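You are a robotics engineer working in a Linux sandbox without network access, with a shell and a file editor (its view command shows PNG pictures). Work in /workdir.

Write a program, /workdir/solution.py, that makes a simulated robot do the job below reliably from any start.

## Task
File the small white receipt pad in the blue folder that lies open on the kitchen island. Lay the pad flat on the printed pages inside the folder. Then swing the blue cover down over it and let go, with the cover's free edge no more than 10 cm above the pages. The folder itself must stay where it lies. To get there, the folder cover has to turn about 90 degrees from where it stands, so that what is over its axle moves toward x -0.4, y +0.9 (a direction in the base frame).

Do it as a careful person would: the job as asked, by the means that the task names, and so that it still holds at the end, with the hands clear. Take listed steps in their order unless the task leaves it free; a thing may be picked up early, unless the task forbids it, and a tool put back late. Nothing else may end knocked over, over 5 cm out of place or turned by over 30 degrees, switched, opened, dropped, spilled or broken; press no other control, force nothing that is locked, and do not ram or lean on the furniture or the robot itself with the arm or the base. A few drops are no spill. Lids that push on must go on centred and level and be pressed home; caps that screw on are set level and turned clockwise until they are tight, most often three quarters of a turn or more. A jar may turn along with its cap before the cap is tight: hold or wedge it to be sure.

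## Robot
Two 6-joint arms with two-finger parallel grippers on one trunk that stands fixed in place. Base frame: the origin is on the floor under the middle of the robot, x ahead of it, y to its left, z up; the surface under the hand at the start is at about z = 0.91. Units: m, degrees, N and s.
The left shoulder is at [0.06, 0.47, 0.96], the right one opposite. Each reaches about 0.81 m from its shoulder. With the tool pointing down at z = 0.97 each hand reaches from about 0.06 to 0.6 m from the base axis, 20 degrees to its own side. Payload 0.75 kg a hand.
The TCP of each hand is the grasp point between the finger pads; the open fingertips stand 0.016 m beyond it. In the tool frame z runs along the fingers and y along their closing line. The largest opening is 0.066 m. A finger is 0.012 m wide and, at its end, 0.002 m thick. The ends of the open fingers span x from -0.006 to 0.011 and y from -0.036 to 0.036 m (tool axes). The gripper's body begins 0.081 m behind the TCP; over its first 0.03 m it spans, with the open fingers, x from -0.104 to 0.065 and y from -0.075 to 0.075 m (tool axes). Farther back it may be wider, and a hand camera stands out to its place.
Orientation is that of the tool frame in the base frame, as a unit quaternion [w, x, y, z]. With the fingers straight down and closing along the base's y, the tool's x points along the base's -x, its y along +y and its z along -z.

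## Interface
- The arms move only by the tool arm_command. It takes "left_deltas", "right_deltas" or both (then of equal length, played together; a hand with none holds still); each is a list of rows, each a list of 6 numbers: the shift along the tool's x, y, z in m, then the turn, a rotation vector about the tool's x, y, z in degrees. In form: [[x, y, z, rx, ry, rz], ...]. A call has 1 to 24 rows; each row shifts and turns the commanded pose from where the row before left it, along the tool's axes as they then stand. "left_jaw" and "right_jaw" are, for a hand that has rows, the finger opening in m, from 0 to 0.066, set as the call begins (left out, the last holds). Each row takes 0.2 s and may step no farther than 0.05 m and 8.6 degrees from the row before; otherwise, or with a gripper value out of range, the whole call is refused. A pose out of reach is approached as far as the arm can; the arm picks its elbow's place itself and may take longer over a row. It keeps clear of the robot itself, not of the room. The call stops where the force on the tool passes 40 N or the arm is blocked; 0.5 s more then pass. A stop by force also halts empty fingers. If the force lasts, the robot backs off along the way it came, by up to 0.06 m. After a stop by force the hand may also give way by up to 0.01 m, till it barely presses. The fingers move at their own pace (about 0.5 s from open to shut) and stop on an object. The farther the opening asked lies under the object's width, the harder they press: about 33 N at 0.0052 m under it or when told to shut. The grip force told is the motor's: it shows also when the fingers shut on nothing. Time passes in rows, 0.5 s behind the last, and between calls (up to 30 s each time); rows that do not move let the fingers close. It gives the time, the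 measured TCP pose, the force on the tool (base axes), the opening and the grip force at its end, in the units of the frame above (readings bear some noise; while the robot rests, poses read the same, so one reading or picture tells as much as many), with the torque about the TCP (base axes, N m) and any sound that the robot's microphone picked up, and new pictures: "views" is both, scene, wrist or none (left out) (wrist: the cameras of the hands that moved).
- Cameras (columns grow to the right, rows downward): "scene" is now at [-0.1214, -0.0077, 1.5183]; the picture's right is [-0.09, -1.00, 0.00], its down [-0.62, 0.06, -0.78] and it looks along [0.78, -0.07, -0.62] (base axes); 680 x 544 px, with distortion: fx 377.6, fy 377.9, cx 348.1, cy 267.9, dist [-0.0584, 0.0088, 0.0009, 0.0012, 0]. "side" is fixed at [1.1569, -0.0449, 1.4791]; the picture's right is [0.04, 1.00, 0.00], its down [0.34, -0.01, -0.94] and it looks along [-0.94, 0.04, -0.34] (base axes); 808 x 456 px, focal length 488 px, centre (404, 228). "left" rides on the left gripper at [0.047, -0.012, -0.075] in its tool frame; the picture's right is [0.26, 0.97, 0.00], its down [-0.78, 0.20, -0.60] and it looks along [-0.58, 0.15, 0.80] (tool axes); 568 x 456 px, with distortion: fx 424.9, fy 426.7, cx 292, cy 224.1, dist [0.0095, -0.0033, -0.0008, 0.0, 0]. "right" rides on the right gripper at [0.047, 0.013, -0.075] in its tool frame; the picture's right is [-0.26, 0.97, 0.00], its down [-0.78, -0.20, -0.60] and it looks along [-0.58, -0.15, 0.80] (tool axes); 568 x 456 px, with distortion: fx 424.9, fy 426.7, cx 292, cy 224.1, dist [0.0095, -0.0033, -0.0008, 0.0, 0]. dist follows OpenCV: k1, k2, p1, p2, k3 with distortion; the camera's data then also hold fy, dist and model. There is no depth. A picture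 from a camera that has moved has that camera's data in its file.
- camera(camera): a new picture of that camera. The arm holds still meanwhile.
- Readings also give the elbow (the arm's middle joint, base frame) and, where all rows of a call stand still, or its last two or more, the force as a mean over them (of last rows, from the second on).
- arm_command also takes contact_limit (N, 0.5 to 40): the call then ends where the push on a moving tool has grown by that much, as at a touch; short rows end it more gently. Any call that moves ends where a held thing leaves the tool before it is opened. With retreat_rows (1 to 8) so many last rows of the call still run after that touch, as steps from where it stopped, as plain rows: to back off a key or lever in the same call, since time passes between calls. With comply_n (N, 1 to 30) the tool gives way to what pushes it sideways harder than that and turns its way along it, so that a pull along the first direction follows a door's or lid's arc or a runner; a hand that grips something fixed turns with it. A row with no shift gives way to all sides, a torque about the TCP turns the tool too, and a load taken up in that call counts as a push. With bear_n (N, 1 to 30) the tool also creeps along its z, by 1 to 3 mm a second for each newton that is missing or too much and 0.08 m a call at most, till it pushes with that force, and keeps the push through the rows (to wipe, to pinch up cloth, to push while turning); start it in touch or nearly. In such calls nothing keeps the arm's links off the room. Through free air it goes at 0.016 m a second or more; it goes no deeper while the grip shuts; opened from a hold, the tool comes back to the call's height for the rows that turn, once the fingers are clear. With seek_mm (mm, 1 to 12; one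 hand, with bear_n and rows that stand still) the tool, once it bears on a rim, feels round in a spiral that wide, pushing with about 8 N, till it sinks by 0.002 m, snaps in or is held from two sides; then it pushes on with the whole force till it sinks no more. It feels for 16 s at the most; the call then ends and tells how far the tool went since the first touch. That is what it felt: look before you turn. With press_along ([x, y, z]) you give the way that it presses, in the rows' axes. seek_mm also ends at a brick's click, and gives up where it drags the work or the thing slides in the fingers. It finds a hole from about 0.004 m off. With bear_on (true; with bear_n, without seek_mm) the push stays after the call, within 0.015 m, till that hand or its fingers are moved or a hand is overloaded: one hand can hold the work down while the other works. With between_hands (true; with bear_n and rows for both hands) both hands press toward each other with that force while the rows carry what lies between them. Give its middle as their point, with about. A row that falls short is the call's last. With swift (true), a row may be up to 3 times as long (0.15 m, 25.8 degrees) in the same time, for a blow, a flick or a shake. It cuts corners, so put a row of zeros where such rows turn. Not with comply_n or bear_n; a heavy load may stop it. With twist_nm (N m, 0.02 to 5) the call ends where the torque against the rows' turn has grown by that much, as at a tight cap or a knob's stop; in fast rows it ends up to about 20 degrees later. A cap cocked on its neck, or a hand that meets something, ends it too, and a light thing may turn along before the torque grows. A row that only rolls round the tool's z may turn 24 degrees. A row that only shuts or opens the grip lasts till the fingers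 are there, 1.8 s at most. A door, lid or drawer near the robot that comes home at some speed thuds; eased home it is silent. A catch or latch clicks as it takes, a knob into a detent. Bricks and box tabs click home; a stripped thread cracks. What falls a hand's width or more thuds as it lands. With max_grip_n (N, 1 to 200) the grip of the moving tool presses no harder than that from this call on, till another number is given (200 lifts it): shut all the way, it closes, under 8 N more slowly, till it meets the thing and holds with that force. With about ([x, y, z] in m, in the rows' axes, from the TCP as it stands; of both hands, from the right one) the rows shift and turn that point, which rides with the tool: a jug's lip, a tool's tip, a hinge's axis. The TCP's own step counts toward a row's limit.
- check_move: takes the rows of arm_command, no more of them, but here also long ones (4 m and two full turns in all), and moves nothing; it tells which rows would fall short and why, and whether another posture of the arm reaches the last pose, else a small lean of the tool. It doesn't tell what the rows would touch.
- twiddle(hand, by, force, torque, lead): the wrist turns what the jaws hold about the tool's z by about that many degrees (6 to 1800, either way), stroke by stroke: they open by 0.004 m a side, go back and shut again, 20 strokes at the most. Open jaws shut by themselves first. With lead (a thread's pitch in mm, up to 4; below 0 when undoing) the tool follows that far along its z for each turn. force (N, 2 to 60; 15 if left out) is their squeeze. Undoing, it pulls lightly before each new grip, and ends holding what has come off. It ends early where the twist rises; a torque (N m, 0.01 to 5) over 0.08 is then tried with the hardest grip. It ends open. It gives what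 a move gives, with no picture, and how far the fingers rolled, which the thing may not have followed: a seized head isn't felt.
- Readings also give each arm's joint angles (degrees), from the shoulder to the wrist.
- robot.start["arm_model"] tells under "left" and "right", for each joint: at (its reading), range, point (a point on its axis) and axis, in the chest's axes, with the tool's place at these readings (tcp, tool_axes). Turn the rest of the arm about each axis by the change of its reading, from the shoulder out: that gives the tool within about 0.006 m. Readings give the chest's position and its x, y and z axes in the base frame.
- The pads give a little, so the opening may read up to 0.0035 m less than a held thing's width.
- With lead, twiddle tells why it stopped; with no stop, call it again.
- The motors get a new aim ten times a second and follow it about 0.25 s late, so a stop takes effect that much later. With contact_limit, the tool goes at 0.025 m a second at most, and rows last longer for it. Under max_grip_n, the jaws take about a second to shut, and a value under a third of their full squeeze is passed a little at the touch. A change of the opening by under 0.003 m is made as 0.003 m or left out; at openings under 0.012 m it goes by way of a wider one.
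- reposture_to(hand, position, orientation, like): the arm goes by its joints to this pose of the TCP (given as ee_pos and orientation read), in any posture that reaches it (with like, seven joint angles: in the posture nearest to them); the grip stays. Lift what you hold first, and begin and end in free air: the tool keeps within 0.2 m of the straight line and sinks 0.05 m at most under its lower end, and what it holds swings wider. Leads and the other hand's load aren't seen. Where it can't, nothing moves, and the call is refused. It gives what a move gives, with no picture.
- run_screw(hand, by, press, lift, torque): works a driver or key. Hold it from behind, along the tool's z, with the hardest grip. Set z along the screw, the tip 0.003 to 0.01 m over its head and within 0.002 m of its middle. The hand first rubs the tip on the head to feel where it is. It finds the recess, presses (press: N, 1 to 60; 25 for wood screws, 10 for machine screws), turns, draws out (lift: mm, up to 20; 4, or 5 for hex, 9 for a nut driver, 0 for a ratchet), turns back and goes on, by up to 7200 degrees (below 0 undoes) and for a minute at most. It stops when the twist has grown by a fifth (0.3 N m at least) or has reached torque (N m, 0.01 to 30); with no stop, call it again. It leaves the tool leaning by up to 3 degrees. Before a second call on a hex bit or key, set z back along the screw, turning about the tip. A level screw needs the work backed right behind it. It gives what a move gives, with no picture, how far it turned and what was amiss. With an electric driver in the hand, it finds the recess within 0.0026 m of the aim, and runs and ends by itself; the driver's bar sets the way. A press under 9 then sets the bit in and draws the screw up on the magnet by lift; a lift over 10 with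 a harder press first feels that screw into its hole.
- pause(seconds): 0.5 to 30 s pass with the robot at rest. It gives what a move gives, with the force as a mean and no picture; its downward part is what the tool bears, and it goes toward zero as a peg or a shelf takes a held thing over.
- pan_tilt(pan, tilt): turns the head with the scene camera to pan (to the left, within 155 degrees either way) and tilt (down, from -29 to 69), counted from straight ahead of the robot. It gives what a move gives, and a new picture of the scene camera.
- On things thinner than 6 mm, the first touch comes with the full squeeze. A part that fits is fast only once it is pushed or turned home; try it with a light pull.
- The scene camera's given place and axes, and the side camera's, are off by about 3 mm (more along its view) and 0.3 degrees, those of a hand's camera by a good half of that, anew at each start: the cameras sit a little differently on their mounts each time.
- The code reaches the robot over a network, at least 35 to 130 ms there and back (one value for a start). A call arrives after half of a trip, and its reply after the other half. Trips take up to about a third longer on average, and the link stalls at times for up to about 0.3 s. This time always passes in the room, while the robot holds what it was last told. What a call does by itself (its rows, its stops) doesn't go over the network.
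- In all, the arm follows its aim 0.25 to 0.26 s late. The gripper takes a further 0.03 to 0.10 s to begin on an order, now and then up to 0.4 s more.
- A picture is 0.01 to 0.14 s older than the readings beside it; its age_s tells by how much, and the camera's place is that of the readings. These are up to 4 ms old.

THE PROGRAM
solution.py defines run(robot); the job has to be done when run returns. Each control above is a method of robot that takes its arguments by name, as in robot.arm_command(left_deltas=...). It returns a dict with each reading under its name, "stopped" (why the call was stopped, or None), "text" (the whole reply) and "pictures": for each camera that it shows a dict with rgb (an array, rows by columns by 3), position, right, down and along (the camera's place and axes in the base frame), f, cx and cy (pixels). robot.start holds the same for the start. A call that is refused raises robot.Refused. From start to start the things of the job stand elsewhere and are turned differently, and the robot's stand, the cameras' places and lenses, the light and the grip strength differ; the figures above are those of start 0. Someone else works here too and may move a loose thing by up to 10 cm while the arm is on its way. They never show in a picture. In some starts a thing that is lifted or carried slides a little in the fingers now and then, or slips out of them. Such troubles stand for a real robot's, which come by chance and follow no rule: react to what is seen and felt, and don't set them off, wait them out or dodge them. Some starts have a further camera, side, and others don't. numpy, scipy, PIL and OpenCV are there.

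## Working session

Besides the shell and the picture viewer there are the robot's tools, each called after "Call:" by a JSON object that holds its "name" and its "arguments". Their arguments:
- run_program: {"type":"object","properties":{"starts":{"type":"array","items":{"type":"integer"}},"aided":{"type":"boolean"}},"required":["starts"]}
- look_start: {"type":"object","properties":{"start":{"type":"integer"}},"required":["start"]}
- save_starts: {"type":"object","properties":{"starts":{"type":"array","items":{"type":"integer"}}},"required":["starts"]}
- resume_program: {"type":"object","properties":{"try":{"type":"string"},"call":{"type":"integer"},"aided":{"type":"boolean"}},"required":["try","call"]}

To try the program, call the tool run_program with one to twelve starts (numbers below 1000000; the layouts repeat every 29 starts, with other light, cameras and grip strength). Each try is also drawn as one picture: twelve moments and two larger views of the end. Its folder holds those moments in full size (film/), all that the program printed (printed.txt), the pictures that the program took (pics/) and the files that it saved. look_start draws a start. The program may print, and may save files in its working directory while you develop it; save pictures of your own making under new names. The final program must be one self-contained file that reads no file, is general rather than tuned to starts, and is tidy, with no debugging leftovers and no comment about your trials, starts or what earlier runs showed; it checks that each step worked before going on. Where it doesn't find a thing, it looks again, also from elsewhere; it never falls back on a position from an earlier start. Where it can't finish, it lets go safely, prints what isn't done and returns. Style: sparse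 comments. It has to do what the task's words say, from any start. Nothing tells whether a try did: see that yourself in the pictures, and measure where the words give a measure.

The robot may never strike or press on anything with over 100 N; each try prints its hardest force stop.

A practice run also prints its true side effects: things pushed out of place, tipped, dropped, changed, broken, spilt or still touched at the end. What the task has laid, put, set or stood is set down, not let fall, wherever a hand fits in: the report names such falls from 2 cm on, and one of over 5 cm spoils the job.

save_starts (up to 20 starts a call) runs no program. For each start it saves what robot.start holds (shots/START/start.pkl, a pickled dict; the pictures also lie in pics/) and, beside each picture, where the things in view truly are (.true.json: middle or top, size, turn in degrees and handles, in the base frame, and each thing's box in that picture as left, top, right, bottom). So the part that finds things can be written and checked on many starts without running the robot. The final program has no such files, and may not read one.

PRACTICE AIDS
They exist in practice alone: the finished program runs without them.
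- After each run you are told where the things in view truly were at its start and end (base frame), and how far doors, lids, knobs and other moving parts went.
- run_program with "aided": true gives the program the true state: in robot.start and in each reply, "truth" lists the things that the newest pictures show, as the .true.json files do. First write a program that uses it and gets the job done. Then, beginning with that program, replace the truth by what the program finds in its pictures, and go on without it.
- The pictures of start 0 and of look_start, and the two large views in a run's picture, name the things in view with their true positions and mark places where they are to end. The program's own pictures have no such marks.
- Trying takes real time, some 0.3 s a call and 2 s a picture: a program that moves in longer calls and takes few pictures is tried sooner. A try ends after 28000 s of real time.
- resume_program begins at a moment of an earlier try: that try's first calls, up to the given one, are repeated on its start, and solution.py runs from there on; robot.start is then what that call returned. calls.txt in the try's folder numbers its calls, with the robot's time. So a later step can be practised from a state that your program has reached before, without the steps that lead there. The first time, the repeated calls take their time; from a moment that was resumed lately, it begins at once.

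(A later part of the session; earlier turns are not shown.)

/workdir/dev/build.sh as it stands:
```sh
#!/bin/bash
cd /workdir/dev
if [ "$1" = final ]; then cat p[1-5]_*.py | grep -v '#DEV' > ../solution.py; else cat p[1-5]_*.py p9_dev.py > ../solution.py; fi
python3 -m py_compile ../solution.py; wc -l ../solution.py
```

```bash
cd /workdir; cat dev/p5_job.py dev/p9_dev.py
```

```text
# --------------------------------------------------------------------- job

def same_place(pad, other):
    return norm(pad.p - other.p) < 0.009 and abs(wrap(pad.yaw - other.yaw, np.pi)) < 6 * DEG


class Job:
    def __init__(self, robot):
        self.robot = robot
        self.left, self.right = self.arms = Arm(robot, 'left'), Arm(robot, 'right')
        self.reference = self.scene_view(robot.start)
        self.room = self.grasp = None
        self.pending = ['lay the pad on the pages', 'shut the cover']

    def run(self):
        self.survey()
        pad = self.file_pad()
        self.pending.pop(0)
        self.shut_cover(pad)
        self.pending.pop(0)

    # Looking

    def scene_view(self, reply=None):
        view = View((reply or self.robot.camera(camera='scene'))['pictures']['scene'])
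        for arm in self.arms:
            view.hide(*arm.spheres(arm.joints, arm.jaw))
        return view

    def hand_view(self, arm):
        """The hand camera's picture with its true pose; the arm learns from it where it can."""
        arm.reply = self.robot.pause(seconds=0.5)
        view = View(self.robot.camera(camera=arm.name)['pictures'][arm.name])
        view.pose = arm.camera(arm.joints)
        centres, radii = arm.spheres(arm.joints, arm.gap)
        view.hide(centres[:2 * len(FINGER)], radii - 0.012)
        before = view.pose  #DEV
        if locate_camera(view, self.reference, lambda places: self.on_top(places, 0.03, 0.03)):
            LOG('sight', arm.name, (view.pose.p - before.p) * 1000, rotvec(view.pose.R @ before.R.T) / DEG)  #DEV
            arm.learn(view.pose)
        else: LOG('no sight')  #DEV
        return view

    def on_top(self, places, from_edge, from_folder):
        """Which places are over the island's top, beside the folder."""
        return (self.room.edge.local(places)[..., 0] > from_edge) & (self.room.beside_folder(places) > from_folder)

    def look_at(self, arms, target, **wishes):
        plans = [(*self.room.plan_look(arm, target, **wishes), arm) for arm in arms]
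        _, pose, arm = min(plans, key=first)
        if pose is None:
            return None
        self.move(arm, pose)
        arm.set_jaw(WIDE)
        return self.hand_view(arm)

    def survey(self):
        for head in (None, (0, 48), (25, 40), (-25, 40)):
            if head:
                self.reference = self.scene_view(self.robot.pan_tilt(pan=head[0], tilt=head[1]))
            found = find_folder(self.reference)
            edge = found and find_edge(self.reference, found[0])
            if edge:
                break
        else:
            raise Failure('the folder or the edge of the island was not found')
        self.room = Room(self.arms, edge, *found)
        LOG('folder', found[0].p * 1000, found[0].yaw / DEG, found[1] / DEG, 'edge', edge.p * 1000, edge.yaw / DEG)  #DEV
        self.hand_view(self.right)
        self.measure_edge()

    def edge_spot(self, y, inward, z=TOP):
        edge = self.room.edge
        along = (np.asarray(y) - edge.p[1]) / edge.R[1, 1]
        return edge.p + np.multiply.outer(along, edge.R[:, 1]) + inward * edge.R[:, 0] + (z - TOP) * Z

    def measure_edge(self):
        """From the front, top and slab's face can look alike; from above, the outline is plain."""
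        edge, earlier = self.room.edge, []
        for y, inward, heading in ((-0.45, 0.02, Y), (-0.3, 0.04, -Y), (-0.55, 0.01, X), (-0.38, 0.03, -X),
                                   (-0.6, 0.05, -Y), (-0.5, 0.0, Y)):
            # Lamps mirrored in the top move with the camera; the outline does not.
            view = self.look_at([self.right], self.edge_spot(y, inward + 0.01),
                                above=edge.shifted(inward * edge.R[:, 0]), heading=heading)
            offsets = edge_offsets(view, edge, self.room.folder) if view else []
            LOG('edge error', np.array(offsets) * 1000)  #DEV
            agreed = [(one + other) / 2 for one, other in product(offsets, earlier) if abs(one - other) < 0.0035]
            if agreed:
                self.room.edge = edge.shifted(max(agreed) * edge.R[:, 0])
                return
            earlier.extend(offsets)
        raise Failure('the edge of the island could not be measured')

    def pad_fit(self, view, middle, half_x, half_y):
        """Cabinet fronts and overexposed pages are as blank as the pad, so they don't count beside it."""
        def patterned(places):
            on_pages = places + (view.pose.p - places) * (PAGES - middle[2]) / (view.pose.p[2] - middle[2])
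            return self.on_top(places, -0.005, -1) & ((self.room.beside_folder(on_pages) > 0) | (middle[2] > PAGES))
        return PadFit(view, middle, half_x, half_y, patterned)

    def pad_in(self, view):
        """The pad's top face, on the island or, once it has been carried, on the pages; or None."""
        DUMP(self, view)  #DEV
        top = self.pad_fit(view, self.edge_spot(-0.15, 0.17, TOP + PAD[2]), 0.2, 0.6)
        score, pad = top.best(self.on_top(top.grid, -0.005, 0.0))
        fits = [score]  #DEV
        if self.grasp:
            # An overexposed corner of the pages can pass for the pad, so a find there must be clearly better.
            pages = self.pad_fit(view, self.room.folder.p + PAD[2] * Z, 0.19, 0.19)
            found = pages.best(self.room.beside_folder(pages.grid) < 0)
            fits += [found[0]]  #DEV
            if found[0] > score + 0.12:
                score, pad = found
        LOG('pad', 'scene' if view.rgb.shape[1] > 600 else 'hand', *fits, pad.p * 1000, pad.yaw / DEG)  #DEV
        return pad if score > PAD_SEEN else None

    def pad_has_moved(self, pad):
        """Only told for a pad that lies flat on the top, where its height is known."""
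        if self.room.touches_folder(pad):
            return False
        view = self.scene_view()
        DUMP(self, view)  #DEV
        fit = self.pad_fit(view, pad.p, 0.12, 0.12)
        score, found = fit.best()
        there = fit.nearby([*pad.p[:2], pad.yaw], 0.003)[0]
        LOG('moved?', score, there, (found.p - pad.p) * 1000)  #DEV
        return not same_place(found, pad) and score > there + 0.12

    def update_folder(self, view=None):
        """True if the folder or its cover is no longer where it was."""
        change = folder_change(view or self.scene_view(), self.room.folder, self.room.angle)
        if change:
            self.room.folder, self.room.angle = change
            LOG('CHANGED folder', change[0].p * 1000, change[0].yaw / DEG, change[1] / DEG)  #DEV
        return bool(change)

    def locate_pad(self, expected=None):
        """Look from one place after another until two pictures agree on the pad."""
        view = self.scene_view()
        self.update_folder(view)
        pad = self.pad_in(view)
        LOG(TRUE(self.robot))  #DEV
        sightings = [pad] if pad else []
        spots = [*self.edge_spot([-0.3, -0.15, -0.45], 0.14), self.room.folder.p, *self.edge_spot([-0.3, -0.6], 0.26)]
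        spots = spots if expected is None else [expected, *spots]
        for heading in (None, Y, -Y, X, -X, Y, -Y, X):
            if not (pad or spots):
                break
            view = self.look_at(self.arms, pad.p if pad else spots.pop(0), heading=heading)
            pad = view and self.pad_in(view)
            if pad and not sightings:
                sightings = list(filter(None, [self.pad_in(self.scene_view())]))
            if pad and any(same_place(pad, other) for other in sightings):
                return pad
            sightings += [pad] if pad else []
        raise Failure('the receipt pad was not found')

    # Moving

    def move(self, arm, goal, load=(), speed=0.16):
        if isinstance(goal, Pose):
            goal = arm.solve(goal)
        for _ in range(2):
            if arm.follow(self.room.route(arm, goal, load), speed):
                return True
            if len(load) and not self.holds_pad():
                return False
        raise Failure(f'the {arm.name} arm is blocked')

    def park(self, *arms):
        for arm in arms:
            if abs(arm.joints - arm.home).max() > 5 * DEG:
                self.move(arm, arm.home)

    def holds_pad(self):
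        return 0.002 < self.right.gap < 0.016

    def slide(self, pad, press_at, shifts):
        """Press the pad with shut fingertips and draw it through these shifts. False if no hand reaches it."""
        points = [press_at, *(press_at + shift for shift in shifts)]
        _, poses, arm = min(((*self.room.plan_slide(arm, points), arm) for arm in self.arms), key=first)
        if poses is None:
            return False
        above, touch, *stops, _ = poses
        self.move(arm, above)
        arm.set_jaw(0.0)
        arm.approach(touch.shifted(0.008 * Z), 0.05, (0.6, 1))
        if not self.pad_has_moved(pad) and arm.touch_down(press_at[2] - TOP + 0.016):
            stops = [pose.shifted((arm.forward(arm.goal).p - pose.p) * Z) for pose in stops]
            if arm.line(*stops, speed=0.05, pressing=True):
                lag = (stops[-1].p - arm.pose.p) * [1, 1, 0]
                arm.line(stops[-1].shifted(0.8 * lag), speed=0.02, pressing=True)
                LOG('slid', (arm.pose.p - stops[-1].p) * 1000)  #DEV
        arm.line(arm.pose.shifted(0.015 * Z), speed=0.04)
        arm.line(arm.pose.shifted(0.035 * Z))
        return True

    def grasp_spot(self, pad):
        """The pad's pose at the best place along the edge, and the hand's roll for taking it there."""
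        room, options = self.room, []
        for roll in ROLLS:
            laying = room.plan_lay(self.right, Hold(roll, pad.yaw - room.edge.yaw, TIP + BALANCE + 0.005))[0]
            for y in (pad.p[1], *np.arange(-0.62, -0.12, 0.025)):
                spot = Pose(self.edge_spot(y, BALANCE, TOP + PAD[2]), pad.R)
                rim = spot.place(PAD_RIM)
                if room.beside_folder(np.vstack([rim, rim + 0.05 * room.edge.R[:, 0]])).min() > 0.03:
                    cost = laying + room.plan_grasp(self.right, spot, roll)[0] + 2 * abs(y - pad.p[1])
                    options.append((cost + 0.2 * (y != pad.p[1]), spot, roll))
        cost, spot, roll = min(options, key=first, default=(np.inf, None, None))
        if np.isinf(cost):
            raise Failure('there is no place at the edge where the pad can be taken')
        LOG('roll', roll, 'spot', spot.p * 1000, cost)  #DEV
        return spot, roll

    def slide_to_edge(self, pad, spot):
        """A long slide ends well on the top; only a short, straight one goes out over the edge."""
        inward, along = self.room.edge.R.T[:2]
        shift = (spot.p - pad.p) * [1, 1, 0]
        if self.room.touches_folder(pad):
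            low_end = np.append((pad.p - 0.03 * along)[:2], PAGES + PAD[2])
            return self.slide(pad, low_end, [-0.07 * along])
        if norm(shift) < 0.07 and abs(shift @ along) < 0.02:
            return self.slide(pad, pad.p + 0.02 * inward, [shift])
        shift = shift + 0.05 * inward
        gaps = self.room.beside_folder(pad.place(PAD_RIM) + np.linspace(0, 1, 15)[:, None, None] * shift).min(1)
        aside = along * min(shift @ along, gaps.min() - 0.03)
        shifts = [shift] if gaps.min() >= min(gaps[0], 0.02) else [aside, shift]
        return any(self.slide(pad, pad.p + depth * inward, shifts) for depth in (0.01, -0.03))

    def slide_inward(self, pad):
        """Draw a pad that lies on the rim of the pages toward their middle."""
        shifts = np.linspace(0.3, 1, 8)[:, None] * (self.room.folder.p - pad.p) * [1, 1, 0]
        shift = shifts[np.maximum(self.room.overhang(pad.shifted(shifts)), -0.025).argmin()]
        return self.slide(pad, pad.p + 0.03 * shift / norm(shift), [shift])

    def take(self, pad, roll, poses):
        """Take the overhanging pad by its faces and lift it. None if it is not in the jaws then."""
        arm = self.right
        above, before, grip, *lifting = poses
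        self.move(arm, above)
        arm.set_jaw(GRASP_JAW)
        self.hand_view(arm)
        if arm.approach(before, 0.08) and not self.pad_has_moved(pad) and arm.approach(grip, 0.04):
            self.robot.camera(camera='right')  #DEV
            arm.set_jaw(0.0)
            LOG('shut', TRUE(self.robot))  #DEV
            if self.holds_pad():
                hold = Hold(roll, pad.yaw - np.arctan2(grip.R[1, 2], grip.R[0, 2]), norm((pad.p - grip.p)[:2]))
                self.grasp = hold, poses
                arm.line(*lifting, speed=0.05)
                LOG('lifted', arm.pose.p * 1000, TRUE(self.robot))  #DEV
                return hold if self.holds_pad() else None
            arm.set_jaw(GRASP_JAW)
        arm.line(before, above, speed=0.08)
        return None

    def lay(self, hold):
        arm = self.right
        self.update_folder()
        poses = self.room.plan_lay(arm, hold)[1]
        if poses is None:
            raise Failure('the pages are out of reach')
        above, rest, turning, low, out, away = poses
        if not (self.move(arm, above, [hold.spheres()], speed=0.1) and self.holds_pad()):
            return
        LOG('carried', arm.pose.p * 1000, TRUE(self.robot))  #DEV
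        arm.approach(rest, 0.03)
        LOG('rest', arm.pose.p * 1000, TRUE(self.robot))  #DEV
        for opening in (0.02, 0.035, 0.05, WIDE):
            arm.set_jaw(opening)
        LOG('open', TRUE(self.robot))  #DEV
        arm.approach(turning, 0.04, (0.5, 1))
        arm.approach(low, 0.04, (0.5, 1))
        LOG('low', TRUE(self.robot))  #DEV
        arm.approach(out, 0.04, (0.5, 1))
        LOG('out', TRUE(self.robot))  #DEV
        arm.line(away, speed=0.08)

    def file_pad(self):
        room, expected, nudges = self.room, None, 0
        for _ in range(20):
            pad = self.locate_pad(expected)
            if room.beside_folder(pad.p) < -0.005:
                if room.overhang(pad) > -0.005 and nudges < 4 and self.slide_inward(pad):
                    nudges += 1
                    continue
                if room.overhang(pad) < 0.02:
                    return pad
            spot, roll = self.grasp_spot(pad)
            expected = spot.p
            poses = room.plan_grasp(self.right, pad, roll)[1]
            if norm(spot.p - pad.p) > 0.006 or poses is None:
                if not self.slide_to_edge(pad, spot):
                    raise Failure('no hand can reach the pad')
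            elif hold := self.take(pad, roll, poses):
                self.lay(hold)
                expected = room.folder.p
                self.park(self.right)
        raise Failure('the pad did not come to lie on the pages')

    def plan_push(self, end):
        """The better arm for the cover; a swing that is awkward in one go is split in two."""
        stops = [(end, 0.0)] + [(45 * DEG, 1.2)] * bool(self.room.angle > 65 * DEG)
        plans = []
        for arm, (angle, penalty) in product(self.arms, stops):
            cost, poses = self.room.plan_shut(arm, angle)
            plans.append((cost + penalty, poses, arm))
        LOG('shut costs', *[p[0] for p in plans])  #DEV
        _, poses, arm = min(plans, key=first)
        if poses is None:
            raise Failure('no hand can reach the back of the cover')
        return arm, poses

    def shut_cover(self, pad):
        room = self.room
        end = room.resting_angle(pad) + 3 * DEG
        for _ in range(8):
            self.park(*self.arms)
            self.update_folder()
            if room.angle < COVER_SHUT:
                return
            if room.angle < 25 * DEG:
                end = max(end - 3 * DEG, 2 * DEG)
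            arm, poses = self.plan_push(end)
            if not arm.sightings:
                self.hand_view(arm)
                self.look_at([arm], self.edge_spot(0.45, 0.14), heading=Y)
                arm, poses = self.plan_push(end)
            self.park(*(other for other in self.arms if other is not arm))
            arm.set_jaw(0.0)
            self.move(arm, poses[0])
            if not self.update_folder():
                arm.line(*poses[1:], speed=0.07)
                self.robot.camera(camera='scene')  #DEV
                reached = np.argmin([norm(pose.p - arm.pose.p) for pose in poses])
                arm.line(*poses[max(reached - 2, 0):reached + 1][::-1], speed=0.1)
                self.update_folder()
        raise Failure('the cover does not stay down')

    def let_go(self):
        """Put a pad that is still held back where it was taken, and draw both hands back."""
        with suppress(Failure, self.robot.Refused):
            if self.grasp and self.holds_pad():
                hold, (above, before, grip, *lifting) = self.grasp
                self.move(self.right, lifting[-1], [hold.spheres()], speed=0.1)
                self.right.line(*lifting[::-1], grip, speed=0.04)
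                self.right.set_jaw(GRASP_JAW)
                self.right.line(before, above, speed=0.08)
            if self.room:
                self.park(*self.arms)


def run(robot):
    job = Job(robot)
    try:
        job.run()
    except (Failure, robot.Refused) as reason:
        job.let_go()
        print(f'Not done: {" and ".join(job.pending)} ({reason}).')
    else:
        print(f'Done: the pad is filed, and the free edge of the cover is '
              f'{100 * COVER[0] * np.sin(job.room.angle):.0f} cm above the pages.')


np.set_printoptions(precision=1, suppress=True, linewidth=200)
_log = open('log.txt', 'w')
def LOG(*a):
    print(*['%.2f' % x if isinstance(x, (float, np.floating)) else x for x in a], file=_log, flush=True)
def DBG(arm, options, astray):
    r = arm.reply; m = arm.reading()
    extra = [l for l in r['text'].split('\n') if not l.startswith(('left_', 'right_', 'time_s', 'chest', 'head', 'left joints', 'right joints'))]
    LOG('    .', r['time_s'], arm.name[0], (arm.pose.p * 1000).astype(int), 'err', ((m.p - arm.chain(arm.goal)[2].p) * 1000).round().astype(int), 'lag', int(norm(m.p - arm.aim.p) * 1000), 'F', int(norm(r[arm.name + '_wrist_force'])), 'gap', round(arm.gap * 1000, 1), 'ASTRAY' if astray else '', 'STOP' if r['stopped'] else '', *extra)
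def TRUE(robot):
    if 'truth' not in robot.start: return ''
    for cam in ('scene', 'side'):
        if cam in robot.start['pictures']:
            for t in robot.camera(camera=cam).get('truth', []):
                if t['name'] == 'receipt pad': return 'TRUE %s yaw %s tilt %s z %s' % (t['centre'], t['yaw'], t['tilt'], t['foot_top_z'])
    return 'TRUE unseen'
import pickle
_n = [0]
def DUMP(job, view):
    _n[0] += 1
    pickle.dump(dict(rgb=view.rgb.astype(np.uint8), clear=view.clear.astype(np.uint8), pose=tuple(view.pose), focal=view.focal, centre=view.centre, dist=view.dist,
        edge=tuple(job.room.edge), folder=tuple(job.room.folder), angle=job.room.angle, carried=bool(job.grasp)), open('view%02d.pkl' % _n[0], 'wb'))
    LOG('  view', _n[0])
```

```bash
cd /workdir; dev/build.sh final; grep -n "LOG\|DUMP\|DBG\|TRUE\|#DEV" solution.py; awk 'length>120' solution.py | wc -l; cat dev/sm.py
```

```text
1194 ../solution.py
0
import sys,re
for r in sys.argv[1:]:
    o=[]
    for l in open(r+'/log.txt'):
        w=l.split()
        if l.startswith('pad '): o.append(w[1][0]+re.split(r' \[',l)[0].split(None,2)[2].replace('0.','').replace(' ','/'))
        elif l.startswith('moved?'): o.append('m'+w[1][2:]+('' if abs(float(w[1])-float(w[2]))<.1 else '!'+w[2]))
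        elif l.startswith('no sight'): o.append('NS')
        elif l.startswith('edge error'): o.append('E'+re.sub(r'[\s.]+',' ',l[11:].strip()))
        elif l.startswith('slid'): o.append('SLID')
        elif l.startswith('lifted'): o.append('LIFT')
        elif l.startswith('out'): o.append('LAID')
        elif l.startswith('shut costs'): o.append('PUSH')
        elif l.startswith('CHANGED'): o.append('A'+w[-1])
        elif 'STOP' in l or 'ASTRAY' in l: o.append('**STOP**' if 'STOP' in l else '**ASTRAY**')
    print(r,*o)
```

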